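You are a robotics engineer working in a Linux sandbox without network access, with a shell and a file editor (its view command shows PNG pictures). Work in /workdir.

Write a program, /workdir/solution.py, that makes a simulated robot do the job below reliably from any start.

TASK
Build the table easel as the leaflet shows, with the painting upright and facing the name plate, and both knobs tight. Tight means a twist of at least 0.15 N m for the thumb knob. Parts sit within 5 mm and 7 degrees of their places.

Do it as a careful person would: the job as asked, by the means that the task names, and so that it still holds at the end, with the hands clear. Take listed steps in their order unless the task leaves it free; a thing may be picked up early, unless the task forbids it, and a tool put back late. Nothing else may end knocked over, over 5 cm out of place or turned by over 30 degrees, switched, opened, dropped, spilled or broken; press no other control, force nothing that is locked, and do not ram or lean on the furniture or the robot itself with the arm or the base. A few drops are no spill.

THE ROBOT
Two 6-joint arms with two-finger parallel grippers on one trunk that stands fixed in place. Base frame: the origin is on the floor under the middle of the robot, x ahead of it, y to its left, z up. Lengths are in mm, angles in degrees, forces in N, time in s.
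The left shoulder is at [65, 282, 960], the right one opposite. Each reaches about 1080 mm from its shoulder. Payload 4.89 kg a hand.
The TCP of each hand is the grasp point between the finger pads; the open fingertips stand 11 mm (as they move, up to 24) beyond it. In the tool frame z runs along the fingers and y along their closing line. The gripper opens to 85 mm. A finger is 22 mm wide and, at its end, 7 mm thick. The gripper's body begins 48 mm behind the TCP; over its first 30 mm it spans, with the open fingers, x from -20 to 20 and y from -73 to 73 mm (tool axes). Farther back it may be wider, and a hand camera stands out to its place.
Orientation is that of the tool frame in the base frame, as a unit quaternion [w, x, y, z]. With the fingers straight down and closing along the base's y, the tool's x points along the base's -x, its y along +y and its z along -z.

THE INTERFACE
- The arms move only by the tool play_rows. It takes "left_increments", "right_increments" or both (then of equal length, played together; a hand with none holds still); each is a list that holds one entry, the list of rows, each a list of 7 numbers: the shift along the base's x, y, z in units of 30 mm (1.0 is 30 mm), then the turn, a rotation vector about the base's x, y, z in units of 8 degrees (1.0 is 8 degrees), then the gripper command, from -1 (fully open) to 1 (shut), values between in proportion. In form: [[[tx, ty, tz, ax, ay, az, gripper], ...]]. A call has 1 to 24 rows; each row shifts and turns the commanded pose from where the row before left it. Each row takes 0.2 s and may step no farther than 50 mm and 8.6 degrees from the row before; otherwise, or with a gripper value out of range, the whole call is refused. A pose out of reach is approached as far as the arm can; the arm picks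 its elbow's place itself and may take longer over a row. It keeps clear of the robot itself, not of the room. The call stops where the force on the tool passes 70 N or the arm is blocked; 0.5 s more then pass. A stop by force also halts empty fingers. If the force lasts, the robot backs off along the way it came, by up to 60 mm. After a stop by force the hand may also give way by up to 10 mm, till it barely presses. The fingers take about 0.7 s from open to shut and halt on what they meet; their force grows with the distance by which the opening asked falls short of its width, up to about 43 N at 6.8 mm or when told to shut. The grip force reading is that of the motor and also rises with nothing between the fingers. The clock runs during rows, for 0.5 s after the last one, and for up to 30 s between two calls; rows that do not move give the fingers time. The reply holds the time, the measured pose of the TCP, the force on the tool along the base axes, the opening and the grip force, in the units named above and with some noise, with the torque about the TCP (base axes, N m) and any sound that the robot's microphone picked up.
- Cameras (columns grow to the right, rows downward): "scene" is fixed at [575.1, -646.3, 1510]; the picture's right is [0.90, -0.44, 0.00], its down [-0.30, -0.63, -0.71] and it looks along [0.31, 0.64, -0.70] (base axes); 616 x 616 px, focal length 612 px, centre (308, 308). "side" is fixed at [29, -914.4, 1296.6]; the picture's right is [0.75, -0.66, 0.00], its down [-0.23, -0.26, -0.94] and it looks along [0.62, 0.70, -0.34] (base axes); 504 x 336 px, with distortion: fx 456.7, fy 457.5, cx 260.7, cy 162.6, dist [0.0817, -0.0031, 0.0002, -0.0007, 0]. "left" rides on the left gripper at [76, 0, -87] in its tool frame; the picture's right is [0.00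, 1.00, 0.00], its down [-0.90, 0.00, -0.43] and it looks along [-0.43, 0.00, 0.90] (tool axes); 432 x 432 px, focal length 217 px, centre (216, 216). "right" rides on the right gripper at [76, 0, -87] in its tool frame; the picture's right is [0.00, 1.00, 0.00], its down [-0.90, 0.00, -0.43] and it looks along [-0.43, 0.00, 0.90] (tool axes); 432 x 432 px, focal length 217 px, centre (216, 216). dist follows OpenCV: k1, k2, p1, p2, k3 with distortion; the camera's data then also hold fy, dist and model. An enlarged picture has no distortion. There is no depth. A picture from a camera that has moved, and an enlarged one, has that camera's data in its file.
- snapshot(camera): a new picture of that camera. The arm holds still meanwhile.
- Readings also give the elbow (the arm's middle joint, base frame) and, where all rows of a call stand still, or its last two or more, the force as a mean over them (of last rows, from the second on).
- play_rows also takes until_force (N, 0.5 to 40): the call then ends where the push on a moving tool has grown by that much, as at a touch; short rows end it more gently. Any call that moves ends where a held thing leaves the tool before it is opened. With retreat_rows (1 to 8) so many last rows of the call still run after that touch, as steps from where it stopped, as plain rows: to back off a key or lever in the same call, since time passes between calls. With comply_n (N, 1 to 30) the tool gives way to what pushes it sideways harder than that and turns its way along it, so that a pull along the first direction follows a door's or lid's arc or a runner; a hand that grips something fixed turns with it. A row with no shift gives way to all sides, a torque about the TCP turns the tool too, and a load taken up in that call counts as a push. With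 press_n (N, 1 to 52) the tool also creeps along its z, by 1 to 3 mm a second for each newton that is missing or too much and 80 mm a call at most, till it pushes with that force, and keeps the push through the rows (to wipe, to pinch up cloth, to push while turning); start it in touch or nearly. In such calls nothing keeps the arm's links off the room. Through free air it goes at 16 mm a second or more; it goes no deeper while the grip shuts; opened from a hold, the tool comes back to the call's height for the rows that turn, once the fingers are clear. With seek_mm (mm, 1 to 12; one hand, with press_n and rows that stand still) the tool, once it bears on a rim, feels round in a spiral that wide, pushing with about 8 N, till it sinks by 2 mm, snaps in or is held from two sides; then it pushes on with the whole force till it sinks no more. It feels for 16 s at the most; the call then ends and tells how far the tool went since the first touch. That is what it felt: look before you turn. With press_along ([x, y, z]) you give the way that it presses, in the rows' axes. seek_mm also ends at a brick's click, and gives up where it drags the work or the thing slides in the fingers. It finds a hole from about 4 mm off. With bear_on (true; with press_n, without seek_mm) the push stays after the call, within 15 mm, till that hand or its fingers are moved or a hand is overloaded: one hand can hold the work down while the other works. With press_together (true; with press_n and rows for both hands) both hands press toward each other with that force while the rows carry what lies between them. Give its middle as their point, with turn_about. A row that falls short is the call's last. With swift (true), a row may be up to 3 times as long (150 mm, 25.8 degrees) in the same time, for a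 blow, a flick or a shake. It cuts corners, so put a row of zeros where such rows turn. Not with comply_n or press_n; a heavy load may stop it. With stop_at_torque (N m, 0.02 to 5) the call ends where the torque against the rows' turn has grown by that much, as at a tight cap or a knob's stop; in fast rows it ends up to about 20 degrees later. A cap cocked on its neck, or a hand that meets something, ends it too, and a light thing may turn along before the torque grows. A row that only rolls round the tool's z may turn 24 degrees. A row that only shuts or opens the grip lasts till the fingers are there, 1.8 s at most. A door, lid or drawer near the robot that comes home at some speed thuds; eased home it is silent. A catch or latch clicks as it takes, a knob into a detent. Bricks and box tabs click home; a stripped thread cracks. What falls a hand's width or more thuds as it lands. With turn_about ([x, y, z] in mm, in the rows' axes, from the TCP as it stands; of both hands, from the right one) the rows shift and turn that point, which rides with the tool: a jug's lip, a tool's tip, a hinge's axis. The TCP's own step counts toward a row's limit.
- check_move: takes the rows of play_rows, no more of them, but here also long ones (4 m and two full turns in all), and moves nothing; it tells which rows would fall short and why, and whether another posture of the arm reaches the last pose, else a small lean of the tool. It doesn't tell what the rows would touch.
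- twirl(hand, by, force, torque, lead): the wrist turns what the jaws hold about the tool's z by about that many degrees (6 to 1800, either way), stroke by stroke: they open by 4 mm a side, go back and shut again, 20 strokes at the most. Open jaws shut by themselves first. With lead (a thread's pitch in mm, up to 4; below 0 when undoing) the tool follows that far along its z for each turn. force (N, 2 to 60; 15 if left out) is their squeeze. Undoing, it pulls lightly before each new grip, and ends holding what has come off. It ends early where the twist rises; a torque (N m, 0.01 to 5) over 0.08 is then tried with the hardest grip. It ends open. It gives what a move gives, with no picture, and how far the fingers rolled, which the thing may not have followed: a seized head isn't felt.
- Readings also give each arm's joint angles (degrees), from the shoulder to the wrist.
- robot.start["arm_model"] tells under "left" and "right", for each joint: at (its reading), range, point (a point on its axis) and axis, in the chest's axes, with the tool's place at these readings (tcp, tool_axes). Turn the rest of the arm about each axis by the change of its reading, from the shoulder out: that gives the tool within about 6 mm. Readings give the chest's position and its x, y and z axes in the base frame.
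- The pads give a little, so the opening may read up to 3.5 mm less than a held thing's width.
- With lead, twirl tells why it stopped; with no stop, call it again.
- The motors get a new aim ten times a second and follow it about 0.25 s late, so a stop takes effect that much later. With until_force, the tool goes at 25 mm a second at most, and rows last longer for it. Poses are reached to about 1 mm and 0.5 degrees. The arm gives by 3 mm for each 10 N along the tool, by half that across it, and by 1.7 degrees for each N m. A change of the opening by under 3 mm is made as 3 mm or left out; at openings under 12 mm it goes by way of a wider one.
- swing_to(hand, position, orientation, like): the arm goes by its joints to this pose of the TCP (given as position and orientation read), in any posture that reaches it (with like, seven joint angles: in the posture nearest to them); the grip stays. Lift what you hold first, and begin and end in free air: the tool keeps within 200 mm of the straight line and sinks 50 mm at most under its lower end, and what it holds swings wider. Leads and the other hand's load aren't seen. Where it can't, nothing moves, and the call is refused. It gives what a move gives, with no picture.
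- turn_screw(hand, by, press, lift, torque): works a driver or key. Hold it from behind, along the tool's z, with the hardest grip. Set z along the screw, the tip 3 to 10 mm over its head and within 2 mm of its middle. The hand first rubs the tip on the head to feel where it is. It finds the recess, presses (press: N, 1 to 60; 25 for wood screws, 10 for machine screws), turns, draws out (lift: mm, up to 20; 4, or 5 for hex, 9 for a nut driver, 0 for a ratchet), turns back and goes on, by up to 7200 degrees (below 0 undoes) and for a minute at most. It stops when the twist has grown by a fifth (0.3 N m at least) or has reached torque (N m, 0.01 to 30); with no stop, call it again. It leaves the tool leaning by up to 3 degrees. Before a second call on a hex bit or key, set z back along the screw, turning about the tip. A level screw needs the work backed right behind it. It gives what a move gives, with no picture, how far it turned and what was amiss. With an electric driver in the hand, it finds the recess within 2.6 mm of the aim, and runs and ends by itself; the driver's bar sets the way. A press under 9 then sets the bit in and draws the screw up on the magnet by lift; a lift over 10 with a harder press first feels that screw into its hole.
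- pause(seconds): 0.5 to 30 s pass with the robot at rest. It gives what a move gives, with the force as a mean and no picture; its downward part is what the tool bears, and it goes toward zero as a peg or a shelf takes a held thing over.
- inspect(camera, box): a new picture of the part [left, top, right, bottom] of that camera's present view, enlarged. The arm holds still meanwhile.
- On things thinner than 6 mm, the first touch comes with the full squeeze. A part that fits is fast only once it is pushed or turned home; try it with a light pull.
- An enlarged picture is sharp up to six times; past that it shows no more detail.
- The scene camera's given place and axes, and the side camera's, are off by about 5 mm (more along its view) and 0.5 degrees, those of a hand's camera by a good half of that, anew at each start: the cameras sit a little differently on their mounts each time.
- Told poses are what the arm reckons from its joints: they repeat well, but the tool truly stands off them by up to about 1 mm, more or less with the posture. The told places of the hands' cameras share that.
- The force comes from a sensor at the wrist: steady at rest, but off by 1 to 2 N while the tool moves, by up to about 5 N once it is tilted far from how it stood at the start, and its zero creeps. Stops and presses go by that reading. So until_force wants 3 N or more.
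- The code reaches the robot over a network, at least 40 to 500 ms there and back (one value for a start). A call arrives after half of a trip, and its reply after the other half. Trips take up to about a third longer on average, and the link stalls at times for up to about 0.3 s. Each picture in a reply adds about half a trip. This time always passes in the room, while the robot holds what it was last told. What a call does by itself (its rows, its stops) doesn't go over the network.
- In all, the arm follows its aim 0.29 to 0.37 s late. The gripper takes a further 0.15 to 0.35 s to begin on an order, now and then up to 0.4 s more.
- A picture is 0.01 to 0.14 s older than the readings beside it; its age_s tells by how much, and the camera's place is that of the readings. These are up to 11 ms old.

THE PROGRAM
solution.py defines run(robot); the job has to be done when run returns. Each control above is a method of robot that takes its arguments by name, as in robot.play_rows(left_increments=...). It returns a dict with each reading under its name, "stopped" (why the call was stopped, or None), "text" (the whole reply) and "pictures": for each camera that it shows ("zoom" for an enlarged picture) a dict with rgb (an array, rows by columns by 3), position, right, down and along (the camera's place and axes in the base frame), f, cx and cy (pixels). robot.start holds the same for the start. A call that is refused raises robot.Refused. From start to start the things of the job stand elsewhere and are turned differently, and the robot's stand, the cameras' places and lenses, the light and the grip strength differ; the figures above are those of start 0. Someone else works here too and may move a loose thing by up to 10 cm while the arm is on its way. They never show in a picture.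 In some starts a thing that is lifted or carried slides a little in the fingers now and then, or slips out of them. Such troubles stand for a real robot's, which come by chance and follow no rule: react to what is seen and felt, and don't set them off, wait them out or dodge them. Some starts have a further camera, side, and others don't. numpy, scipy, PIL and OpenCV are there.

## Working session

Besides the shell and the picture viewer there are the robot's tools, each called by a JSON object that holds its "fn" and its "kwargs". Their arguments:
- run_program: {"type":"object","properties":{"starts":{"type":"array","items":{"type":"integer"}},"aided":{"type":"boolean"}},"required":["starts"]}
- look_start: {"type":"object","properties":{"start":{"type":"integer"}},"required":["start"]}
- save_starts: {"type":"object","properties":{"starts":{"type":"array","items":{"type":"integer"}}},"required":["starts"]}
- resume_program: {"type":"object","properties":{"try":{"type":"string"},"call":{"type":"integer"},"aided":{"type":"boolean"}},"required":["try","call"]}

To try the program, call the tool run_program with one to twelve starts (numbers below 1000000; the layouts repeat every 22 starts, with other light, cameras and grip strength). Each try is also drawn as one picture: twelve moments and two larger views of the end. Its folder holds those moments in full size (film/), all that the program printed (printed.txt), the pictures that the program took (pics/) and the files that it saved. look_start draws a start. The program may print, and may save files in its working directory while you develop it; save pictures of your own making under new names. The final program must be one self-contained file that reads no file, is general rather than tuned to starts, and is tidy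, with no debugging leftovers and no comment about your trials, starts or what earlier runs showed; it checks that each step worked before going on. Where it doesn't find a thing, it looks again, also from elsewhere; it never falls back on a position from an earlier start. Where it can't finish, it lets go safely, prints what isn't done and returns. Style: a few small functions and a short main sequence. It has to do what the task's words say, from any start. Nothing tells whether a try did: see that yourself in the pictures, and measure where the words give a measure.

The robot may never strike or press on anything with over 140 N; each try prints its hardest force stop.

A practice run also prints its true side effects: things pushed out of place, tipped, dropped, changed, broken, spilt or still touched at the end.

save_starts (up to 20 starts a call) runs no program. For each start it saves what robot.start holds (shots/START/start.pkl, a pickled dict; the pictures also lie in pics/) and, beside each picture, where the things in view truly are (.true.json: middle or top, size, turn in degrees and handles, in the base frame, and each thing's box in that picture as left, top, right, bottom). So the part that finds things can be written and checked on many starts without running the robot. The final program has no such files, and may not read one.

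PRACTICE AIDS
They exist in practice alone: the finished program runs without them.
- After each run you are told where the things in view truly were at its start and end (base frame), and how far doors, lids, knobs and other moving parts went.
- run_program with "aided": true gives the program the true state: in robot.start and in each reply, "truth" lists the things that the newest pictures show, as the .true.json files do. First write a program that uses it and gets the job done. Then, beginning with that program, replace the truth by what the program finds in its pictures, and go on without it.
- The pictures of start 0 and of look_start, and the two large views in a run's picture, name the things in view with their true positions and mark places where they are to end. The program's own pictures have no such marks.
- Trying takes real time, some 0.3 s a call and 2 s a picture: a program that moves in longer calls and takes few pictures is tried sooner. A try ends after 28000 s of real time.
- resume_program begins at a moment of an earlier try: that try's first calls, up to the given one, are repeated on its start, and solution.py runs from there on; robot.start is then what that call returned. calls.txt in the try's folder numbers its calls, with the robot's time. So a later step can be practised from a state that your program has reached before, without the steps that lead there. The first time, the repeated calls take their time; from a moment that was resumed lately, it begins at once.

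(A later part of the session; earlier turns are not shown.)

```bash
cd /workdir/dev; cat c_robot.py d_plan.py
```

```text
# ---------------------------------------------------------------- the hands

def camera_pose(picture):
    T = shift(*picture['position'])
    T[:3, :3] = Rotation.from_matrix(np.c_[picture['right'], picture['down'], picture['along']]).as_matrix()
    return T


class Hand:
    """One arm with its gripper and camera."""

    def __init__(self, cell, name, side):
        self.cell, self.name, self.side = cell, name, side
        self.aim = self.pose()                                  # the commanded pose
        self.opening, self.asked = 85.0, 85.0
        self.held = self.hold = None                            # a part, and its pose in the tool frame
        self.source = None                                      # where the held part came from
        self.picture = cell.robot.start['pictures'][name]
        self.mount = inv(self.aim) @ camera_pose(self.picture)  # the camera as told
        self.lens = self.mount                                  # the camera as calibrated
        self.home = tool((440, side * 400, 1060))

    def reading(self, what):
        return self.cell.readings[f'{self.name}_{what}']

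    def pose(self):
        T = shift(*self.reading('position'))
        T[:3, :3] = Rotation.from_quat(np.roll(self.reading('orientation'), -1)).as_matrix()
        return T

    def balls(self, T=None, opening=None):
        """The balls of gripper, wrist and forearm with the tool at T; None if out of reach."""
        q = joints(self.side, self.aim if T is None else T)
        if q is None and T is not None:
            return None
        balls = placed(self.aim if T is None else T, gripper(self.opening if opening is None else opening))
        return balls if q is None else np.r_[balls, links(self.side, q)[1]]

    def occluders(self, T):
        """The gripper's balls that stand before its own camera."""
        balls = gripper(self.opening)
        return placed(T, balls[norm(balls[:, :3] - self.lens[:3, 3], axis=1) > 45])

    def room(self, T, solids, opening=None, load=None):
        """The least distance of the arm at T, and of its load (tool frame), from the solids."""
        balls = self.balls(T, opening)
        if balls is None:
            return -1e3
        if load is not None:
            balls = np.r_[balls, np.c_[carry(T, load), np.zeros(len(load))]]
        return solids.clearance(balls, TABLE - 4)

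    def note(self, reply):
        self.cell.readings.update(reply)
        if self.held:
            self.held.T = self.pose() @ self.hold
        return reply['stopped']

    def follow(self, poses, rest=0, **options):
        """Plays rows through these poses and tells why they stopped early, if they did."""
        poses = list(poses) + [poses[-1] if poses else self.aim] * rest
        for i in range(0, len(poses), 24):
            path = [self.aim] + poses[i:i + 24]
            rows = [[*(d / 30).tolist(), *(r / 8).tolist(), 1 - self.asked / 42.5]
                    for d, r in map(gap, path, path[1:])]
            stopped = self.note(self.cell.robot.play_rows(**{f'{self.name}_increments': [rows]}, **options))
            self.aim = self.pose() if stopped else path[-1]
            if stopped and "row's line" in stopped:
                way = path[-1][:3, 3] - path[0][:3, 3]
                self.aim = shift(*way * (way @ (self.aim - path[0])[:3, 3]) / (way @ way)) @ path[0]
            if self.held and ('left the tool' in (stopped or '') or self.reading('opening') < self.opening - 3.5):
                self.slipped()
            if stopped:
                return stopped
        return None

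    def slipped(self):
        """Gives the load up for lost, unless the fingers have caught it again by its top."""
        part, self.held = self.held, None
        self.follow([], rest=4)
        self.opening = max(0.0, float(self.reading('opening')))
        if self.opening > 2.5:
            top = carry(self.aim, fingertip(self.opening) * Z)[2] + 10
            self.held, self.hold = part, inv(self.aim) @ shift(z=top - part.points()[:, 2].max()) @ part.T
        raise Trouble(f'the {part.kind} slipped in the fingers', part)

    def move(self, T, step=40.0, rest=0):
        """Goes straight to T."""
        self.glide(line(self.aim, T, step), rest)

    def glide(self, poses, rest=0):
        stopped = self.follow(poses, rest)
        if stopped:
            raise Trouble(f'the {self.name} hand {stopped}')

    def open(self, opening):
        self.asked = float(np.clip(opening, 0, 85))
        self.follow([self.aim])
        self.opening = float(np.clip(self.reading('opening'), 0, 85))

    def raised(self, T, height):
        """Joint angles for T lifted by this much, and drawn in as far as the reach demands."""
        inward = (60, self.side * 420, T[2, 3]) - T[:3, 3]
        for pull in range(0, 260, 20):
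            q = joints(self.side, shift(*height * Z + pull * inward / norm(inward)) @ T)
            if q is not None:
                return q
        raise Trouble(f'the {self.name} hand cannot reach there')

    def route(self, goal):
        """Poses that lead to the goal, over the lowest height that clears everything."""
        solids = self.cell.solids(but=[self.held])
        load = carry(self.hold, OUTLINE[self.held.kind]) if self.held else None
        ends = [self.room(T, solids, load=load) for T in (self.aim, goal)]
        best = (-1e9, None)
        for height in (0, 830, 880, 930, 980, 1030, 1080, 1130, 1180):
            stops = [self.raised(T, max(0, h - T[2, 3])) for T, h in
                     ((self.aim, 0), (self.aim, height), (goal, height), (goal, 0))]
            path = []
            for a, b in zip(stops, stops[1:]):
                n = int(np.abs((b - a) * (1000, 900, 600, 400, 400, 200)).sum() / 22) + 1
                path += [links(self.side, a + (b - a) * k / n)[0] for k in range(1, n + 1)]
            spare = min(self.room(T, solids, load=load) - min(25, *(end - 2 + 0.25 * norm((T - E)[:3, 3])
                        for end, E in zip(ends, (self.aim, goal)))) for T in path)
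            best = max(best, (spare, path), key=lambda option: option[0])
            if spare >= 0:
                break
        rows = [self.aim]
        for T, following in zip(best[1], best[1][1:]):
            d, r = gap(rows[-1], following)
            if norm(d) > 44 or norm(r) > 8:
                rows += line(rows[-1], T, 46, 8.3)
        return rows[1:] + line(rows[-1], goal, 46, 8.3)

    def travel(self, goal, rest=0):
        """Goes to the goal through free air, with the other hand at home."""
        for other in self.cell.hands:
            if other is not self and goal is not self.home and norm((other.aim - other.home)[:3, 3]) > 5:
                other.travel(other.home)
        self.glide(self.route(goal), rest)
        d, r = gap(self.aim, self.pose())
        if rest and (norm(d) > 1.5 or norm(r) > 0.6):
            self.aim = self.pose()
            self.move(goal, rest=rest)

    def look(self, points=None, margin=0.0):
        """A picture from the hand's camera, enlarged to these points if any are given."""
        box = window(self.picture, self.aim @ self.lens, points, margin)
        picture = self.cell.robot.inspect(camera=self.name, box=box)['pictures']['zoom']
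        T = camera_pose(picture) @ inv(self.mount)
        view = View(picture, T @ self.lens, self.occluders(T))
        view.tool = T
        return view


def window(picture, eye, points, margin):
    """The square of a camera's picture that holds these points and a margin (mm) around them."""
    size = picture['rgb'].shape[0]
    if points is None:
        return [0, 0, size, size]
    p = carry(inv(eye), points)
    pixels = np.clip((picture['cx'], picture['cy']) + picture['f'] * p[:, :2] / np.maximum(p[:, 2:], 1), 0, size)
    side = int(np.clip(np.ptp(pixels, axis=0).max() + 2 * margin * picture['f'] / p[:, 2].mean(), size / 5, size))
    left, top = np.clip((pixels.min(0) + pixels.max(0) - side) / 2, 0, size - side).astype(int).tolist()
    return [left, top, left + side, top + side]


class Cell:
    """The robot and what it knows of the table."""

    def __init__(self, robot):
        self.robot, self.readings = robot, dict(robot.start)
        self.parts, self.seated, self.table = {}, [], None
        self.hands = [Hand(self, 'left', 1), Hand(self, 'right', -1)]

    def others(self, *but):
        return [part for part in self.parts.values() if part not in but]

    def solids(self, but=()):
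        return Solids(self.others(*but))

    def look(self, points=None, margin=0.0):
        """A picture from the scene camera, enlarged to these points if any are given."""
        start = self.robot.start['pictures']['scene']
        box = window(start, camera_pose(start), points, margin)
        picture = self.robot.inspect(camera='scene', box=box)['pictures']['zoom']
        return View(picture, camera_pose(picture), np.vstack([hand.balls() for hand in self.hands]))


# ---------------------------------------------------------------- planning

SOCKET = 6.0                             # the sockets' floor above the table
# The leaflet's steps in order: each part's seat in the base's frame.
SEATS = {
    'post 1': (SPAN, POST_LINE, SOCKET), 'post 2': (-SPAN, POST_LINE, SOCKET),
    'collar 1': (SPAN, POST_LINE, 30), 'collar 2': (-SPAN, POST_LINE, 30),
    'ledge': (0, POST_LINE, 50),
    'painting': (0, POST_LINE, 56),
    'bar': (0, POST_LINE, 137),
    'rail': (0, POST_LINE, SOCKET + SHOULDER),
    'knob 1': (SPAN, POST_LINE, SOCKET + SHOULDER + 12), 'knob 2': (-SPAN, POST_LINE, SOCKET + SHOULDER + 12),
    'crest': (0, POST_LINE, SOCKET + SHOULDER + 3),
    'plate': (0, SLOT_LINE, 20),
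}
# Heights above the table at which a part's underside is clear of everything that it goes onto.
ENTRY = {'post': 30, 'painting': 68, 'crest': SOCKET + SHOULDER + 12, 'plate': 30}
ENTRY.update(dict.fromkeys(('collar', 'ledge', 'bar', 'rail', 'knob'), SOCKET + 186))
# Turns about z under which a part looks the same.
ALIKE = {'post': (0, 90, 180, 270), 'collar': (0, 90, 180, 270), 'knob': range(0, 360, 30),
         'ledge': (0, 180), 'bar': (0, 180), 'rail': (0, 180), 'crest': (0, 180)}
FLAT = ('collar', 'knob', 'ledge', 'bar', 'rail')
LIFT = 30.0


class Grip:
    """Where the tool stands in a part's frame, the width that it holds, and how awkward that is."""

    def __init__(self, point, yaw, lean, width, depth=None, floor=2.5, cost=0.0):
        s, c = abs(np.sin(np.radians(lean))), np.cos(np.radians(lean))
        if depth is None:                # as deep as the floor allows
            depth = (point[2] - floor - 11 * s) / c
        self.T = tool(point, yaw, lean) @ shift(z=depth - fingertip(width))
        self.lean, self.width, self.open = lean, width, min(width + 18, 85)
        self.cost = cost + abs(lean) / 10


def bar_grips(width, height):
    return [Grip((x, 0, height / 2), yaw, lean, width, cost=abs(x) / 20)
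            for x in (0, -20, 20, -45, 45) for yaw in (0, 180) for lean in (0, 15, 30, -15, -30)]


def hole_grips(kind, y, hole):
    """Grips for dragging: a corner of one finger in a square hole, the other finger outside."""
    half, grips = SIZE[kind] / 2, []
    for end, lean in product((1, -1), (25, 35, 42)):
        s, c = np.sin(np.radians(lean)), np.cos(np.radians(lean))
        for out, wall in ((end * X, half[0] - SPAN), (Y, half[1] - y), (-Y, half[1] + y)):
            width = wall - hole / 2
            for ahead in (np.cross(out, Z), np.cross(Z, out)):
                corner = ((end * SPAN, y, 2 * half[2] + 1.2 - hole * s * c) + out * (wall - width / 2)
                          + ahead * hole * (s * s - 0.5))
                yaw = np.degrees(np.arctan2(ahead[1], ahead[0]))
                grips.append(Grip(corner + 11 * (c * ahead + s * Z), yaw, lean, width, 0, cost=40 / width))
                grips[-1].open = width + 8
    return grips


GRIPS = {
    'post': [Grip((0, 0, SHOULDER - 18), yaw, lean, 14, 14) for yaw in ALIKE['post'] for lean in (0, 15, 30, 40)],
    'collar': [Grip((0, 0, 12), yaw, lean, 28) for yaw in ALIKE['collar'] for lean in (0, 20, 35, 42, -35, -42)],
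    'knob': [Grip((0, 0, 11), yaw, lean, 26, floor=4 - abs(lean) / 25) for yaw in ALIKE['knob'] for lean in (0, 20, 38, -35)],
    'ledge': bar_grips(42, 18), 'bar': bar_grips(28, 16), 'rail': bar_grips(26, 12),
    'painting': [Grip((x, 0, 77), yaw, lean, 6, 13, cost=abs(x) / 20)
                 for x in (0, -30, 30) for yaw in (0, 180) for lean in (0, 15, 30)],
    'crest': [Grip((0, 0, 42), yaw, lean, 12, 12) for yaw in (0, 180) for lean in (0, 15, 30, 40)]
    + [Grip((0, 0, 36), yaw, lean, 50, 10, cost=6) for yaw in (90, 270) for lean in (0, 25)],
    'plate': [Grip((0, 0, 25), 90, lean, 70, floor=13) for lean in (15, 22, 30, 40)]
    + [Grip((0, 0, 25), 270, -36, 70, floor=13)],
}
DRAGS = {'base': hole_grips('base', POST_LINE, 15), 'ledge': hole_grips('ledge', 0, 15.4),
         'bar': hole_grips('bar', 0, 15.4)}


# Points at which a fallen part may be pinched.
PINCHES = {kind: [(x, 0, SIZE[kind][2] / 2) for x in (0, -35, 35, -65, 65)] for kind in ('ledge', 'bar', 'rail')}
PINCHES |= {'post': [(0, 0, z) for z in (155, 140, 120, 90, 55, 20)], 'collar': [(0, 0, 10)], 'knob': [(0, 0, 11)],
            'crest': [(0, 0, 36)], 'plate': [(0, 0, 20)], 'painting': list(product((0, -54, 54), [0], (79, 45, 11)))}
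# Turns that lay a part on the table in ways that it keeps, the most useful first, or on an edge to sink flat from.
RESTS = dict.fromkeys(FLAT, (0 * X, 90 * Y, -90 * Y, 90 * X, -90 * X, 180 * X, 50 * X, -50 * X))
RESTS |= {'post': RESTS['bar'][1:5], 'crest': (90 * X, -90 * X), 'plate': (0 * X, -90 * X, 90 * X, 180 * X),
          'painting': RESTS['bar'][:3]}
PAD = np.array([(x, 0, -z) for x, z in product(range(-10, 11, 2), range(1, 28, 2)) if abs(x) < z + 8])


@cache
def pinches(kind):
    """Tool poses in a part's frame, from all round it, each with the width that it holds."""
    poses, middle = [], Z * SIZE[kind][2] / 2
    for axis, frame in enumerate((turn(90 * Z), np.eye(4), turn(90 * X))):
        width = SIZE[kind][axis]
        for point, yaw, lean in product(PINCHES[kind] if width < 76 else [], (0, 180), range(0, 360, 15)):
            centre = np.where(np.arange(3) == axis, middle, point)
            poses.append((shift(*centre) @ frame @ tool((0, 0, 0), yaw, lean) @ shift(z=11 - fingertip(width)), width))
    return poses


def free_grips(kind, places):
    """Grips that suit a part in each of these places (pose, solids), as deep as what bears it allows."""
    body, margin = Solids([Part(kind, np.eye(4))]), min(2.2, SIZE[kind].min() / 5)
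    for T, width in pinches(kind):
        upward = [pose[2, :3] @ T[:3, 2] for pose, _ in places]
        if max(upward) > (0.05 if kind == 'painting' else -0.4):
            continue
        for pose, solids in places * 2:
            room = solids.clearance(placed(pose @ T, np.r_[gripper(width), gripper(width + 8)]))
            T = inv(pose) @ over(pose @ T, max(0, margin - room))
        pads = [carry(T, PAD + (0, side * (width / 2 - 1.5), fingertip(width))) for side in (1, -1)]
        cover = 4 * min((body.distance(pad) < 0).sum() for pad in pads)
        balls = np.vstack([placed(inv(pose) @ over(pose @ T, up), gripper(width + 4))
                           for (pose, _), up in product(places, (0, 12, 24))])
        if cover > 15 and (body.distance(balls[:, :3]) > balls[:, 3] + 1).all():
            cost = 300 / cover + norm(T[:3, 3] - Z * SIZE[kind][2] / 2) / 25 + sum(12 * (1 + u) ** 2 for u in upward)
            grip = Grip((0, 0, 0), 0, 0, width, 0, cost=cost + 10)
            grip.T = T
            yield grip


def strain(hand, poses, solids, opening):
    """How awkward these tool poses are for the arm; infinite if out of reach or in collision."""
    angles = [joints(hand.side, T) for T in poses]
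    if any(q is None for q in angles):
        return np.inf
    room = min(hand.room(T, solids, opening) for T in poses)
    elbow, roll = np.degrees(min(q[2] for q in angles)), np.degrees(max(abs(q[5]) for q in angles))
    return np.inf if room < 2 else max(0, 35 - elbow) / 5 + (roll / 110) ** 3 + max(0, 6 - room)


def plan_carry(cell, part, goal, rise, before, after, seating=True):
    """The best (cost, hand, grip, goal) to lift a part from among 'before' and lower it among 'after'.

    Without 'before', only the setting down is planned.
    """
    plain = not before or (upright(part.T) and upright(goal))
    best, grips = (np.inf, None, None, None), GRIPS[part.kind] if plain else []
    if not (seating and (plain or part.kind in FLAT)):
        grips = [*grips, *free_grips(part.kind, [(part.T, before), (goal, after)])]
    for grip, hand in product(grips, cell.hands):
        if grip.cost >= best[0] or (seating and part.kind == 'knob' and grip.lean):
            continue
        cost = grip.cost
        if before:
            cost += strain(hand, [over(part.T @ grip.T, z) for z in (0, LIFT)], before, grip.open)
        for yaw in ALIKE.get(part.kind, (0,)) if seating and before else (0,):
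            if cost < best[0]:
                end = goal @ turn(yaw * Z)
                poses = [shift(z=z) @ end @ grip.T for z in np.linspace(0, rise, int(rise / 35) + 2)]
                total = cost + strain(hand, poses, after, min(grip.width + 8, 85))
                best = min(best, (total, hand, grip, end), key=lambda option: option[0])
    return best


def plan_seating(cell, name, site, away=(), source=None):
    """plan_carry for a step, with the easel built up to it on this site and some parts away."""
    part, done = cell.parts[name], list(SEATS)[:list(SEATS).index(name)]
    built = [Part('base', site)] + [Part(cell.parts[n].kind, site @ shift(*SEATS[n])) for n in done]
    solids = Solids(built + cell.others(part, *away, *(cell.parts[n] for n in done + ['base'])))
    rise = ENTRY[part.kind] - SEATS[name][2] + 22
    source = source or (None if part in away else part)
    return plan_carry(cell, source or part, site @ shift(*SEATS[name]), rise, source and solids, solids)


def plan_drag(cell, part, goal, away=()):
    """The best (cost, hand, grip) to drag a part to the goal by one of its holes."""
    path, solids = [part.T] + line(part.T, goal, 30, 10), cell.solids(but=[part, *away])
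    path += [shift(z=15) @ part.T, shift(z=15) @ goal]
    options = [(grip.cost + strain(hand, [T @ grip.T for T in path], solids, grip.open), hand, grip)
               for grip, hand in product(DRAGS[part.kind], cell.hands)]
    return min([(np.inf, None, None)] + options, key=lambda option: option[0])


def sweep(part, goal):
    """The room that a part takes on its way to the goal."""
    return Solids([Part(part.kind, T) for T in [part.T] + line(part.T, goal, 20, 8)])


def reach(point):
    """How far a point lies from the nearer shoulder."""
    return np.hypot(point[0] - 60, abs(point[1]) - 420)


def on_table(cell, points, margin):
    return ((points[..., :2] > cell.table[0] + margin) & (points[..., :2] < cell.table[1] - margin)).all()


def choose_site(cell):
    """Where both arms can work on the base, and the parts that have to make way for it."""
    base, options = cell.parts['base'], []
    others = cell.others(base)
    outlines = [part.points() for part in others]
    spots = [shift(x, y, TABLE) @ turn((heading(base.T) + yaw) * Z)
             for x, y, yaw in product(range(660, 841, 20), range(-160, 161, 20), range(-90, 91, 15))]
    for site in [base.T] + spots:
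        posts = carry(site, [SEATS['post 1'], SEATS['post 2']])
        left, right = (norm(posts[:, :2] - (60, y), axis=1) for y in (420, -420))
        stretch = max(left.mean(), right.mean(), np.minimum(left, right).max())
        if stretch > 870 or not on_table(cell, Part('base', site).points(), 8):
            continue
        swept = sweep(base, site)
        tower = Solids([Part('rail', site @ shift(y=POST_LINE))])
        away = [part for part, outline in zip(others, outlines) if swept.distance(outline).min() < 10
                or (part.kind in FLAT and tower.distance(part.at()[None])[0] < 70)]
        if all(part.kind in FLAT for part in away):
            d, r = gap(base.T, site)
            cost = 10 * len(away) + norm(d) / 50 + norm(r) / 30 + max(0, max(stretch, right.max()) - 830) / 8
            options.append((cost, site, away))
    best, tried = (np.inf, None, None), 0
    for cost, site, away in sorted(options, key=lambda option: option[0]):
        if site is not base.T:
            cost += plan_drag(cell, base, site, away)[0]
        for name in ('plate', 'knob 1', 'knob 2', 'painting', 'crest', *list(SEATS)[:5], 'bar', 'rail'):
            if cost < best[0]:
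                step = plan_seating(cell, name, site, away)[0]
                if np.isinf(step) and cell.parts[name].kind in FLAT:
                    step = 10 + plan_seating(cell, name, site, [*away, cell.parts[name]])[0]
                cost += step * 0.5
        best = min(best, (cost, site, away), key=lambda option: option[0])
        tried += np.isfinite(best[0])
        if tried >= 12:
            break
    if best[1] is None:
        raise Trouble('there is no place for the base within reach of both arms')
    return best[1:]


def resting(kind, way):
    """A part turned this way and laid on the table's plane, with its middle over the origin."""
    part = Part(kind, turn(way))
    return shift(*-part.middle()[:2], TABLE - part.points()[:, 2].min()) @ part.T


def sunk_flat(part):
    """A part as it comes to lie after it is let go."""
    flat = shift(*part.middle()[:2], TABLE) @ turn(heading(part.T) * Z)
    return Part(part.kind, flat) if 0.2 < part.T[2, 2] < 0.9 else part


def free_spots(cell, part, lane, rest):
    """A part at places on the table, nearest first, that are free and off the lane."""
    taken, here = cell.solids(but=[part]), part.middle()
    pitch, margin, yaws = (25, 24, range(0, 360, 30)) if upright(rest) else (60, 45, range(0, 360, 45))
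    if part.kind == 'knob' and upright(rest) and upright(part.T):
        yaws = (heading(part.T),)
    spots = [(np.hypot(x - here[0], y - here[1]) + abs((yaw - heading(part.T) + 180) % 360 - 180) / 2, x, y, yaw)
             for x, y, yaw in product(range(600, 976, pitch), range(-650, 651, pitch), yaws)]
    for _, x, y, yaw in sorted(spots):
        spot = Part(part.kind, shift(x, y) @ turn(yaw * Z) @ rest)
        if reach((x, y)) < 940 and on_table(cell, spot.points(), margin):
            if min(taken.distance(spot.points()).min(), lane.distance(spot.points()).min()) > margin:
                yield spot


def can_turn(cell, part, rest, solids):
    """Whether a hand can take the part so as to lay it down in this way."""
    grips = free_grips(part.kind, [(part.T, solids), (rest, Solids([]))])
    return any(strain(hand, [part.T @ grip.T], solids, grip.open) < np.inf for grip in grips for hand in cell.hands)


def plan_relocation(cell, name, site, lane):
    """The (spot, hand, grip) that brings a part nearest to being seated; no hand means a drag, no spot a slide."""
    part, solids = cell.parts[name], cell.solids(but=[cell.parts[name]])
    outlines = np.vstack([other.points() for other in cell.others(part)])
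    rests = [resting(part.kind, way) for way in RESTS[part.kind]]
    rests = [rest for rest in rests if (upright(rest) and upright(part.T)) or can_turn(cell, part, rest, solids)]
    wishes = (lambda spot: upright(spot.T) and plan_seating(cell, name, site, source=spot)[0] < 9,
              lambda spot: plan_seating(cell, name, site, source=spot)[1],
              lambda spot: not upright(spot.T) and can_turn(cell, spot, resting(part.kind, 0 * X), solids),
              lambda spot: norm(spot.middle() - part.middle()) > 50 and norm(spot.middle()[:2] - (60, 0)) < 800)
    for wish, rest in product(wishes, rests):
        for spot in islice((spot for spot in free_spots(cell, part, lane, rest) if wish(sunk_flat(spot))), 150):
            _, hand, grip, _ = plan_carry(cell, part, spot.T, LIFT, solids, solids, seating=False)
            if hand or (part.kind in DRAGS and upright(part.T) and upright(spot.T)
                        and sweep(part, spot.T).distance(outlines).min() > 8 and plan_drag(cell, part, spot.T)[1]):
                return spot.T, hand, grip
    return None, None, None


def presses(part):
    """Tool poses in a lying part's frame that set the fingertips on its top, each with its opening."""
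    size, up = SIZE[part.kind], abs(part.T[2, :3]).argmax()
    along = np.where(np.arange(3) == up, 0, size).argmax()
    z, y = np.eye(3)[up] * np.sign(part.T[2, up]), np.eye(3)[along]
    face, opening = shift(*Z * size[2] / 2 + z * size[up] / 2), 80 if size[along] > 100 else 0
    face[:3, :3] = np.c_[np.cross(y, z), y, z]
    spots = ((0, 0), (5, 0), (-5, 0), (0, size[along] / 9), (0, -size[along] / 9))
    for spot, lean, yaw in product(spots, (0, 25, -25, 40), (0, 180, 90, 270)):
        if yaw % 180 == 0 or opening == 0 or part.kind == 'painting':
            spread = opening if yaw % 180 == 0 else 0.7 * opening
            yield face @ tool((*spot, abs(lean) / 8), yaw, lean) @ shift(z=-fingertip(spread)), spread


def slide_left(cell, part, solids):
    """How far a part has yet to slide to be gripped: into the open, or if it is too wide over the table's edge."""
    points = part.points()
    if part.kind == 'painting' and points[:, 2].max() < TABLE + 9:
        askew = np.degrees(np.arccos(np.clip(-part.T[0, 2], -1, 1)))
        return max(0, abs(part.at(z=90)[0] - Solids.front + 32) - 4) + max(0, askew - 6)
    points[:, 2] = TABLE + 8
    inside = np.minimum(points[:, :2] - cell.table[0], cell.table[1] - points[:, :2]).min()
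    return max(0, 24 - solids.distance(points).min()) + max(0, 10 - inside) + max(0, reach(part.middle()) - 860)


def slide_path(cell, part, solids):
    """Poses by which a part slides round the solids till no way is left; none if it is hemmed in."""
    room, middle = min(5, solids.distance(part.points()).min() - 0.5), part.middle()
    length = part.T[:3, SIZE[part.kind].argmax()]
    steps = 8 * turn(np.degrees(np.arctan2(length[1], length[0])) * Z)[:3, :2]
    turned = cache(lambda k: turn(6 * k * Z, middle) @ part.T)
    top = part.T[:3, abs(part.T[2, :3]).argmax()]
    downhill = steps.T @ top / top[2]
    queue, seen = [(0, (0, 0, 0), 0, [part.T])], {(0, 0, 0)}
    while queue and len(seen) < 150000:
        rating, node, cost, path = heappop(queue)
        if rating == cost > 0:
            return path
        for step in product((-1, 0, 1), repeat=3):
            if (near := tuple(np.add(node, step))) not in seen:
                seen.add(near)
                moved = Part(part.kind, shift(*steps @ near[:2]) @ turned(near[2]))
                if on_table(cell, here := moved.middle(), 8) and solids.distance(moved.points()).min() > room:
                    cramped = max(0, 100 - solids.distance(here[None] + 130 * Z)[0]) + max(0, reach(here) - 880)
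                    total = cost + 3 * norm(step) + cramped / 5 + 15 * max(0, downhill @ step[:2] - 2)
                    heappush(queue, (total + 1.5 * slide_left(cell, moved, solids), near, total, path + [moved.T]))
    return []


def plan_slide(cell, part, path):
    """The (poses, hand, tool pose in the part's frame, opening) that slide a part farthest along a path."""
    solids = cell.solids(but=[part])
    options = [(list(takewhile(lambda T: hand.room(T @ press, solids, opening) > 3, path)), hand, press, opening)
               for (press, opening), hand in product(presses(part), cell.hands)]
    best = max(options, key=lambda option: len(option[0]))
    if len(best[0]) < 2:
        raise Trouble(f'the {part.kind} is out of reach')
    return best


def plan_shove(cell, part):
    """The (hand, tool pose, push) by which shut fingers send a leaning part onto the bare table; None if none do."""
    solids, everything, points, options = cell.solids(but=[part]), cell.solids(), part.points(), []
    flat, room = points * (1, 1, 0) + (TABLE + 3) * Z, min(0, solids.distance(points).min()) - 1.5
    for yaw in range(0, 360, 10):
        way, across = turn(yaw * Z)[:3, :2].T
        free = takewhile(lambda d: solids.distance(points + d * way).min() > room
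                         and on_table(cell, part.middle() + d * way, 25), range(0, 260, 10))
        length = next((d for d in free if solids.distance(flat + d * way).min() > 3), None)
        if length is not None:
            behind = points[(points - part.middle()) @ way < 0]
            back = behind[np.argsort(abs((behind - part.middle()) @ across))[:4]]
            square = abs(way @ part.T[:3, :3]).max() / norm(part.T[:2, :3], axis=0)[abs(way @ part.T[:3, :3]).argmax()]
            options.append((length + 600 * (1 - square), yaw, length + 25, way, back.mean(0)))
    for _, yaw, length, way, back in sorted(options):
        for height, lean, twirl, hand in product(np.arange(TABLE + 3, back[2] - 1, 3), (0, 20, -20), (90, 270, 0, 180), cell.hands):
            start = tool((*(back - 20 * way)[:2], height + abs(lean) / 8), yaw + twirl, lean) @ shift(z=-fingertip(0))
            if hand.room(start, everything, 0) > 2 and all(
                    hand.room(shift(*d * way) @ start, solids, 0) > 2 for d in range(length, 0, -10)):
                return hand, start, length * way
    return None
```

```bash
cd /workdir/dev; cat f_job.py g_main.py; cat build.sh
```

```text
# ---------------------------------------------------------------- looking

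def calibrate(hand):
    """Finds how the hand's camera truly sits; tries other backgrounds if the fingers don't stand out."""
    lens = true_lens(hand.picture, hand.mount)
    for x, y in ((730, 280), (730, 500), (600, 400)):
        if lens is None:
            hand.travel(tool((x, hand.side * y, 1080)), rest=2)
            lens = true_lens(hand.cell.robot.snapshot(camera=hand.name)['pictures'][hand.name], hand.mount)
    if lens is None:
        raise Trouble(f'the {hand.name} camera does not show its fingers clearly')
    hand.lens = lens


def take_stock(cell, strays=()):
    """Looks over the whole table, and once more from other places if a part is missing."""
    views = []
    for x, places in ((730, (500, 280, 60)), (790, (400, 170, -30))):
        for hand, y in product(cell.hands, places):
            hand.travel(tool((x, hand.side * y, 1080), 0, 5), rest=2)
            views.append(hand.look())
        overhead = Overhead(views)
        if not identify(cell, overhead, strays):
            break
    missing = [name for name in ('base', *SEATS) if name not in cell.parts]
    if missing:
        raise Trouble(f'not found: {", ".join(missing)}')
    if cell.table is None:
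        cell.table = table_extent(overhead, cell.others())
        Solids.front = cell.table[0, 0]


def look_round(cell, part, marks, margin):
    """Pictures of some points near a part, from the free poses, well apart, that show them best."""
    solids, hidden, options, views = cell.solids(), cell.solids(but=[part]).hide, [], []
    centre, heights = marks.mean(0), {275, min(275, 70 + norm(np.ptp(marks, axis=0)))}
    places = product((-270, -180, -90, 0, 90), range(-210, 211, 70), heights)
    for hand, place, yaw, lean in product(cell.hands, places, (0, 70, -70), (0, 25)):
        T = tool(centre + place, yaw, lean)
        if hand.room(T, solids, 85) > 25:
            view = View(hand.picture, T @ hand.lens, hand.occluders(T))
            eye = view.eye[:3, 3]
            seen = view.shows(marks, 30) & ~hidden(eye, marks)
            options.append([1.5 * seen.mean() - norm(eye - centre) / 400 - abs(yaw) / 1000, eye, hand, T])
    for _ in range(4 if options else 0):
        _, eye, hand, T = max(options, key=lambda option: option[0])
        for option in options:
            option[0] -= max(0, 1 - norm(option[1] - eye) / 200)
        hand.travel(T, rest=2)
        views.append(hand.look(marks, margin))
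    return views


def examine(cell, part, marks, margin, guesses, slack=0.0):
    """Looks round some points for a part that may lie in any pose, and yields it as it may lie."""
    if views := look_round(cell, part, marks, margin):
        yield from find_fallen(part, guesses, views, np.r_[marks.mean(0)[:2], TABLE], cell.others(part), slack)


def confirm(cell, name):
    """Examines a part closely where it is thought to lie, and tells whether it is found."""
    part = cell.parts[name]
    cell.parts[name] = next(examine(cell, part, part.points(), 30, [part.T]), part)
    return cell.parts[name] is not part


def search(cell, name, last):
    """Looks for a stray part where it was last, where the survey has it, and then all round."""
    guess, done = cell.parts[name], []
    seat = cell.parts['base'].T @ shift(*SEATS[name])
    guesses = [guess.T, seat, shift(z=TABLE + SOCKET + SHOULDER - seat[2, 3]) @ seat]
    field = np.array(list(product((-90, -30, 30, 90), (-90, -30, 30, 90), [TABLE + 8])))
    around = sorted(product((0, -180, 180, -360, 360, -540, 540), repeat=2), key=norm)
    for centre in [last.middle()[:2], guess.middle()[:2], *(last.middle()[:2] + around)]:
        centre = np.clip(centre, cell.table[0] + 70, cell.table[1] - 30)
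        if all(norm(centre - old) > 80 for old in done):
            done.append(centre)
            cell.parts[name] = last
            for part in examine(cell, last, field + (*centre, 0), 90, guesses, 0.15):
                cell.parts[name] = part
                if confirm(cell, name):
                    return
    raise Trouble(f'the {name} is lost')


def standoffs(hand, T):
    """Free poses a little short of T, from which the camera sees what lies there."""
    solids = hand.cell.solids()
    poses = [shift(z=up) @ T @ shift(z=-back) for back, up in ((55, 30), (30, 50), (75, 15), (0, 75), (25, 30))]
    return [pose for pose in poses if hand.room(pose, solids, hand.asked) > 6] + [shift(z=LIFT) @ T]


def refit(cell, part, guess, views, freedoms, least=0.48):
    """Fits a guess at a part to the views, and adopts it if they show it."""
    found = fit(guess, views, cell.others(part), freedoms) > least
    if found:
        part.T = guess.T
    return found


def locate(hand, part, T, mm=7.0, degrees=5.0):
    """Refits a part from a little short of the tool pose T, and tells whether it is there."""
    poses, freedoms = standoffs(hand, T), lying(part, mm, 15 if part.kind in ('collar', 'knob') else degrees)
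    for pose in poses[:1] + poses[-2:-1]:
        hand.travel(pose, rest=2)
        if refit(hand.cell, part, copy(part), [hand.look(part.points(), mm + 8)], freedoms):
            return True
    return False


def check_hold(hand):
    """Refits the held part, which may have slid or swung between the pads."""
    part, view = hand.held, hand.look(hand.held.points(), 12)
    y, pads = view.tool[:3, 1], carry(view.tool, (0, 0, 12))
    x, swing = np.cross(y, Z), 3 if part.kind in ('collar', 'crest') else 8
    part.T = view.tool @ hand.hold
    guess = copy(part)
    fit(guess, [view], hand.cell.others(part), [twist(2 * x), twist(12 * Z), twist(axis=swing * y, about=pads)], 8)
    turns = 0.4 * x, 1.5 * y, (3 if part.kind == 'knob' else 0.4) * Z
    refit(hand.cell, part, guess, [view], [twist(1.5 * e) for e in (x, y, Z)] + [twist(axis=a, about=pads) for a in turns])
    hand.hold = inv(view.tool) @ part.T


# ---------------------------------------------------------------- handling

def take(hand, part, grip):
    """Shuts the fingers on a part after a close look at it."""
    hand.asked = hand.opening = grip.open
    if not locate(hand, part, part.T @ grip.T):
        raise Trouble(f'the {part.kind} is not where it was', part)
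    hand.move(over(part.T @ grip.T, 24), rest=2)
    pads = carry(part.T @ grip.T, [(0, 0, 15)])
    if not refit(hand.cell, part, copy(part), [hand.look(pads, 75)], lying(part, 3, 0.5), 0.6):
        grip.cost += 2
        raise Trouble(f'the {part.kind} is not where it was', part)
    goal = part.T @ grip.T
    hand.move(over(goal, 20), rest=1)
    hand.follow(line(hand.aim, goal, 5), rest=1, until_force=8)
    short = (hand.pose() - goal)[:3, 3] @ (over(goal, 1) - goal)[:3, 3]
    if short < 2.5:
        hand.open(0)
    if short >= 2.5 or abs(hand.opening - grip.width + 1) > 3.5:
        grip.cost += 2
        let_go(hand, grip.open)
        raise Trouble(f'the fingers missed the {part.kind}', part)


def let_go(hand, opening, rise=LIFT):
    hand.held = None
    hand.open(opening)
    hand.move(over(hand.aim, rise), 20)


def rise_to(hand, height):
    """Levels the held part by raising its low side, so that it cannot jam, and lifts it to this height."""
    part = hand.held
    level = shift(*part.T[:2, 3], part.underside()) @ turn(heading(part.T) * Z)
    poses = line(part.T, level, 4, 2) + line(level, shift(z=max(0, height - level[2, 3])) @ level, 10)
    hand.glide([T @ inv(hand.hold) for T in poses])


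def pick(hand, part, grip):
    """Takes a part and lifts it; one that hangs on the posts is lifted right off them."""
    take(hand, part, grip)
    hand.held, hand.hold, hand.source = part, inv(grip.T), part.T
    axes = carry(hand.cell.parts['base'].T, list(product((SPAN, -SPAN), [POST_LINE], range(34, 190, 4))))
    if 'post 2' in hand.cell.seated and part.T[2, 2] > 0.98 and Solids([part]).distance(axes).min() < -2:
        rise_to(hand, TABLE + ENTRY['bar'] + 16)
    else:
        hand.move(shift(z=LIFT) @ hand.aim, 10)


def put_down(hand, spot):
    """Sets the held part down on the table, or back in its block."""
    part = hand.held
    hand.travel(shift(z=LIFT) @ spot @ inv(hand.hold), rest=1)
    check_hold(hand)
    hand.move(shift(z=22) @ spot @ inv(hand.hold), rest=1)
    hand.follow(line(hand.aim, shift(z=-27) @ hand.aim, 4), until_force=5)
    let_go(hand, hand.opening + 10)
    part.T = spot


def drag(cell, part, goal):
    """Slides a part that is too wide or too far to lift; it is held by one of its holes."""
    for _ in range(4):
        _, hand, grip = plan_drag(cell, part, goal)
        if hand is None:
            raise Trouble(f'the {part.kind} cannot be drawn nearer')
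        take(hand, part, grip)
        hold = inv(part.T) @ hand.aim
        hand.glide([T @ hold for T in line(part.T, goal, 12, 3)], rest=1)
        part.T = goal
        let_go(hand, grip.open, 15)
        if not locate(hand, part, goal @ grip.T, 20, 12):
            raise Trouble(f'the {part.kind} did not follow the hand', part)
        d, r = gap(part.T, goal)
        if norm(d) < 12 and norm(r) < 6:
            return


def clear_lane(cell, part, site):
    """A path along which a part can slide; for the wide painting, loose parts are set aside."""
    loose = [name for name in SEATS if part.kind == 'painting' and kind_of(name) in FLAT and name not in cell.seated]
    path = slide_path(cell, part, cell.solids(but=[part, *map(cell.parts.get, loose)]))
    lane = Solids([Part(part.kind, shift(z=TABLE - part.points()[:, 2].min()) @ T) for T in path])
    for name in loose:
        points = cell.parts[name].points()
        if lane.distance(points).min() < 12 < Solids([part]).distance(points).min():
            relocate(cell, name, site, lane)
    return path


def slide(cell, part, path):
    """Slides a part that no grip suits, with the fingertips pressed on its top, as long as it is seen to follow."""
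    path, hand, press, opening = plan_slide(cell, part, path)
    hand.asked = hand.opening = opening
    if not locate(hand, part, part.T @ press):
        raise Trouble(f'the {part.kind} is not where it was', part)
    hand.move(shift(z=15) @ part.T @ press, rest=1)
    hand.follow(line(hand.aim, shift(z=-19) @ hand.aim, 4), until_force=5)
    for i in range(1, len(path), 4):
        hold, leg = inv(part.T) @ hand.aim, [part.T] + path[i:i + 4]
        poses = [T @ hold for A, B in zip(leg, leg[1:]) for T in line(A, B, 7, 4)]
        stopped = hand.follow([hand.aim] * 2 + poses, rest=1, press_n=10, press_along=[0, 0, -1])
        part.T = leg[-1]
        due = part.points()
        seen = refit(cell, part, copy(part), [hand.look(due, 25)], lying(part, 12, 15, 2, 2))
        if stopped or not seen or norm(part.points() - due, axis=1).max() > 18:
            break
    clear = shift(z=LIFT + 10) @ hand.aim
    hand.follow(line(hand.aim, clear, 10))
    hand.move(clear, 10, rest=2)
    hand.aim = hand.pose()


def shove(part, hand, start, push):
    """Pushes a leaning part off what it leans on."""
    hand.asked = hand.opening = 0.0
    hand.travel(shift(z=LIFT) @ start, rest=2)
    hand.follow(line(hand.aim, start, 5), until_force=8)
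    hand.follow(line(hand.aim, shift(*push) @ start, 5), until_force=20)
    part.T = shift(*(hand.aim - start)[:2, 3]) @ part.T
    hand.move(shift(z=LIFT) @ hand.aim, 10)


def relocate(cell, name, site, lane=Solids([])):
    """Moves a part to a place off the lane from which it can be seated; a fallen one is turned up step by step."""
    for _ in range(8):
        part = cell.parts[name]
        spot, hand, grip = plan_relocation(cell, name, site, lane)
        turned = spot is None or not (upright(part.T) and upright(spot))
        if spot is None and abs(part.T[2, :3]).max() < 0.99 and (plan := plan_shove(cell, part)):
            shove(part, *plan)
        elif spot is None:
            slide(cell, part, clear_lane(cell, part, site))
        elif hand is None:
            drag(cell, part, spot)
        else:
            pick(hand, part, grip)
            put_down(hand, spot)
        if turned and not confirm(cell, name):
            raise Trouble(f'the {name} did not stay where it was put', part)
        if plan_seating(cell, name, site)[1]:
            return
    raise Trouble(f'the {name} cannot be made ready')


def place_base(cell):
    """Draws the base to where both arms reach it; parts in the way are set aside."""
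    site, away = choose_site(cell)
    for name in SEATS:
        if cell.parts[name] in away or not upright(cell.parts[name].T):
            relocate(cell, name, site, sweep(cell.parts['base'], site))
    if site is not cell.parts['base'].T:
        drag(cell, cell.parts['base'], site)


# ---------------------------------------------------------------- seating

def bearers(name):
    """The parts that lead this one to its seat, with points that mark where it enters them."""
    kind, _, number = name.partition(' ')
    if kind in ('post', 'plate'):
        return {'base': oblong(*SIZE[kind][:2], 30, *SEATS[name][:2])}
    if kind in ('painting', 'crest'):
        return {'ledge': oblong(133, 10, 18)} if kind == 'painting' else {'rail': MORTISE + 12 * Z}
    top = np.r_[oblong(10, 10, SHOULDER), [186.5 * Z]]
    return {f'post {n}': top for n in number or '12'}


def vantage(hand, near, marks, tried):
    """The free pose, close to this one and not yet tried, from which the camera best sees these points."""
    cell, part = hand.cell, hand.held
    solids, load = cell.solids(but=[part]), carry(hand.hold, OUTLINE[part.kind])
    aside = near[:3, 1]
    ahead = np.cross(aside, Z)
    best = (-1e9, near)
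    for x, y, z, lean in product((0, 40, 80, 120), (25, -25, 45, -45, 70, -70), (0, 40, 90), (0, 20)):
        T = shift(*x * ahead + y * aside + z * Z) @ near @ turn(-lean * Y)
        cost = (norm((T - near)[:3, 3]) + 3 * lean + norm((T - hand.aim)[:3, 3]) / 10) / 400
        cost += any(norm((T - old)[:3, 3]) < 35 for old in tried)
        if 1 - cost > best[0] and hand.room(T, solids, load=load) > 8:
            view = View(hand.picture, T @ hand.lens, hand.occluders(T))
            hidden = Solids([*cell.others(part), Part(part.kind, T @ hand.hold)]).hide
            seen = [view.shows(marks + d, 25) & ~hidden(view.eye[:3, 3], marks + d) for d in (3 * aside, -3 * aside)]
            best = max(best, (np.mean(seen) - cost, T), key=lambda option: option[0])
    tried.append(best[1])
    return best[1]


def sight_bearer(hand, name, marks):
    """Refits a part of the easel that the next one goes onto, and tells whether it is there."""
    cell, part = hand.cell, hand.cell.parts[name]
    anchor = part.at(z=SHOULDER if part.kind == 'post' else 0)
    if part.kind == 'post' and 'rail' in cell.seated:
        if not sight_bearer(hand, 'rail', marks):
            return False
        anchor = min((cell.parts['rail'].at(x) for x in (SPAN, -SPAN)), key=lambda hole: norm(hole - anchor))
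    height = TABLE + SEATS.get(name, (0, 0, 0))[2]
    guess = Part(part.kind, shift(*anchor[:2], height) @ turn(heading(part.T) * Z))
    if part.kind != 'post':
        views = [hand.look(part.points(), 8), hand.look(marks, 25)]
        return refit(cell, part, guess, views, lying(guess, 6, 3, 0.3, 1.0))
    freedoms = [twist(1.2 * X), twist(1.2 * Y), twist(0.3 * Z)]
    if 'rail' not in cell.seated:
        freedoms = [twist(5 * X), twist(5 * Y), twist(0.7 * Z)]
        freedoms += [twist(axis=a, about=guess.at(z=175)) for a in (1.5 * X, 1.5 * Y, 3 * Z)]
    return refit(cell, part, guess, [hand.look(marks, 18)], freedoms)


def seat_and_mouth(cell, name):
    """Poses of a part in its seat and where it begins to enter."""
    base, leads = cell.parts['base'].T, [cell.parts[n] for n in bearers(name)]
    seat, lead = base @ shift(*SEATS[name]), leads[0]
    entry = TABLE + ENTRY[kind_of(name)]
    if lead.kind == 'base':
        return seat, shift(z=entry - TABLE - SEATS[name][2]) @ seat
    poses = []
    for height in (TABLE + SEATS[name][2], entry):
        points = np.array([part.at(z=height - part.T[2, 3]) for part in leads])
        along = points[0] - points[1] if len(leads) == 2 else lead.T[:3, 0]
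        off = (np.degrees(np.arctan2(along[1], along[0])) - heading(base) + 45) % 90 - 45
        poses.append(shift(*points.mean(0)[:2], height) @ turn((heading(base) + off) * Z))
    return poses


def hover(hand, name, yaw, tried):
    """Brings the held part beside its place, so that the camera sees both, and refits them."""
    cell = hand.cell
    near = shift(z=22) @ seat_and_mouth(cell, name)[1] @ turn(yaw * Z) @ inv(hand.hold)
    for bearer, marks in bearers(name).items():
        marks = carry(cell.parts[bearer].T, marks)
        hand.travel(vantage(hand, near, marks, tried), rest=2)
        if not sight_bearer(hand, bearer, marks):
            return False
    check_hold(hand)
    return True


PECKS = np.array([(0, 0), (0, 1), (0, -1), (1, 0), (-1, 0), (1, 1), (-1, -1), (1, -1), (-1, 1), (0, 2), (0, -2)])


def peck(hand, above, seat):
    """Lowers the held part from the one pose toward the other till it bears, and gives its height."""
    rise_to(hand, above[2, 3])
    hand.move(above @ inv(hand.hold), rest=2)
    hand.follow(line(hand.aim, shift(z=-5) @ seat @ inv(hand.hold), 4), until_force=8)
    return hand.held.T[2, 3]


def shortfall(hand, seat):
    """How far the held part is seen to be over its seat."""
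    check_hold(hand)
    return hand.held.underside() - seat[2, 3]


def ease_home(hand, seat, short):
    """Works a part that has entered down to its seat. The bar is shifted till its groove takes the painting."""
    part = hand.held
    for x, y in ((2, 0), (4, 0), (2, 2), (2, -2), (4, 3), (4, -3)) if part.kind == 'bar' else [(0, 0)] * 2:
        if short > 3:
            aim = seat @ shift(x * np.sign(part.T[2, 0]), y)
            above = shift(*(aim if part.kind == 'bar' else part.T)[:2, 3], part.underside() + 2)
            peck(hand, above @ turn(heading(part.T) * Z), aim)
            short = min(short, shortfall(hand, seat))
    return short < 6


def lower(hand, seat, mouth, pecks):
    """Lowers the held part into its seat; tries round about while it stands on a rim."""
    depth = mouth[2, 3] - seat[2, 3]
    for x, y in pecks * (0.9 if depth < 11 else 1.5):
        peck(hand, mouth @ shift(x, y, 4), seat @ shift(x, y))
        if (short := shortfall(hand, seat)) < depth - min(26 if depth > 30 else 7, depth / 2):
            return ease_home(hand, seat @ shift(x, y), short)
    return False


def catch_thread(hand, seat, mouth, pecks):
    """Sets the held knob on its stud. It has caught if it sinks 2 mm below the tip, which is 8 over the rail."""
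    inward = hand.cell.parts['rail'].at() - seat[:3, 3]
    beside = shift(*35 * inward[:2] / norm(inward[:2]))
    rail = peck(hand, beside @ shift(z=6) @ mouth, beside @ seat)
    for x, y in pecks * 1.3:
        if 4 < peck(hand, mouth @ shift(x, y, rail - seat[2, 3] + 3), seat @ shift(x, y)) - rail < 7:
            return True
    hand.move(turn(45 * Z, hand.held.at()) @ hand.aim)
    return False


def insert(hand, name, yaw):
    """Brings the held part into its seat; looks again from elsewhere if it does not go in."""
    tried, way = [], catch_thread if hand.held.kind == 'knob' else lower
    for count in (5, 11, 11):
        if hover(hand, name, yaw, tried):
            seat, mouth = (T @ turn(yaw * Z) for T in seat_and_mouth(hand.cell, name))
            hand.travel(shift(z=16) @ mouth @ inv(hand.hold))
            if way(hand, seat, mouth, PECKS[:count]):
                return
            rise_to(hand, mouth[2, 3] + 16)
    raise Trouble(f'the {name} does not go in')


def tighten(hand):
    """Screws the held knob down till the twist is well over what counts as tight."""
    knob, hand.held = hand.held, None
    for _ in range(6):
        stopped = hand.note(hand.cell.robot.twirl(hand=hand.name, by=1800, force=20, torque=0.22, lead=1.0))
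        hand.aim = hand.pose()
        if stopped:
            break
    if 'torque asked' not in (stopped or ''):
        raise Trouble('the knob did not screw on', knob)


def install(cell, name):
    """One step of the leaflet: fetches a part, seats it, and looks whether it stays there."""
    site = cell.parts['base'].T
    if plan_seating(cell, name, site)[1] is None:
        relocate(cell, name, site)
    _, hand, grip, goal = plan_seating(cell, name, site)
    part, yaw = cell.parts[name], heading(inv(site) @ goal)
    unsure = part.kind not in ALIKE and not upright(part.T)
    pick(hand, part, grip)
    insert(hand, name, yaw)
    rise = ENTRY[part.kind] + TABLE - part.T[2, 3] + 22
    if part.kind == 'knob':
        tighten(hand)
    let_go(hand, grip.width + 8, rise)
    part.T = seat_and_mouth(cell, name)[0] @ turn(yaw * Z)
    if not locate(hand, part, part.T @ grip.T, 6, 3) or (unsure and confirm(cell, name) and not in_seat(cell, name)):
        raise Trouble(f'the {name} is not in its seat', part)
    cell.seated.append(name)


def in_seat(cell, name):
    d, r = gap(cell.parts['base'].T @ shift(*SEATS[name]), cell.parts[name].T)
    return norm(d) < 3.5 and any(norm(gap(turn(yaw * Z), turn(r))[1]) < 5 for yaw in ALIKE.get(kind_of(name), [0]))


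# ---------------------------------------------------------------- the whole job

def clear_hands(cell):
    """Puts back whatever is held, and takes both hands away from the table."""
    for hand in cell.hands:
        if hand.held:
            put_down(hand, hand.source)
    for hand in sorted(cell.hands, key=lambda hand: -norm((hand.aim - hand.home)[:3, 3])):
        hand.travel(hand.home)
        hand.open(85)


def see_through(cell, step, *names):
    """Does a step; after a mishap it looks over the table anew, finds what has strayed and tries again."""
    for _ in range(6):
        try:
            return step(cell, *names)
        except Trouble as trouble:
            print(f'Trying again: {trouble}.')
            strays = {name: cell.parts[name] for name in SEATS if name in names or cell.parts[name] is trouble.lost}
            clear_hands(cell)
            take_stock(cell, strays)
            for name, last in strays.items():
                search(cell, name, last)
            if names and in_seat(cell, *names):
                return cell.seated.extend(names)
    raise Trouble('the same step went wrong six times')


def run(robot):
    cell = Cell(robot)
    try:
        for hand in cell.hands:
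            calibrate(hand)
        take_stock(cell)
        see_through(cell, place_base)
        for name in SEATS:
            see_through(cell, install, name)
        clear_hands(cell)
        print('The easel is built.')
    except (Trouble, robot.Refused) as trouble:
        print(f'Not done: {", ".join(name for name in SEATS if name not in cell.seated)} ({trouble}).')
        with suppress(Trouble, robot.Refused):
            clear_hands(cell)
#!/bin/bash
cd /workdir/dev; cat [a-h]_*.py "$@" > ../solution.py; python -m py_compile ../solution.py && wc -l ../solution.py
```

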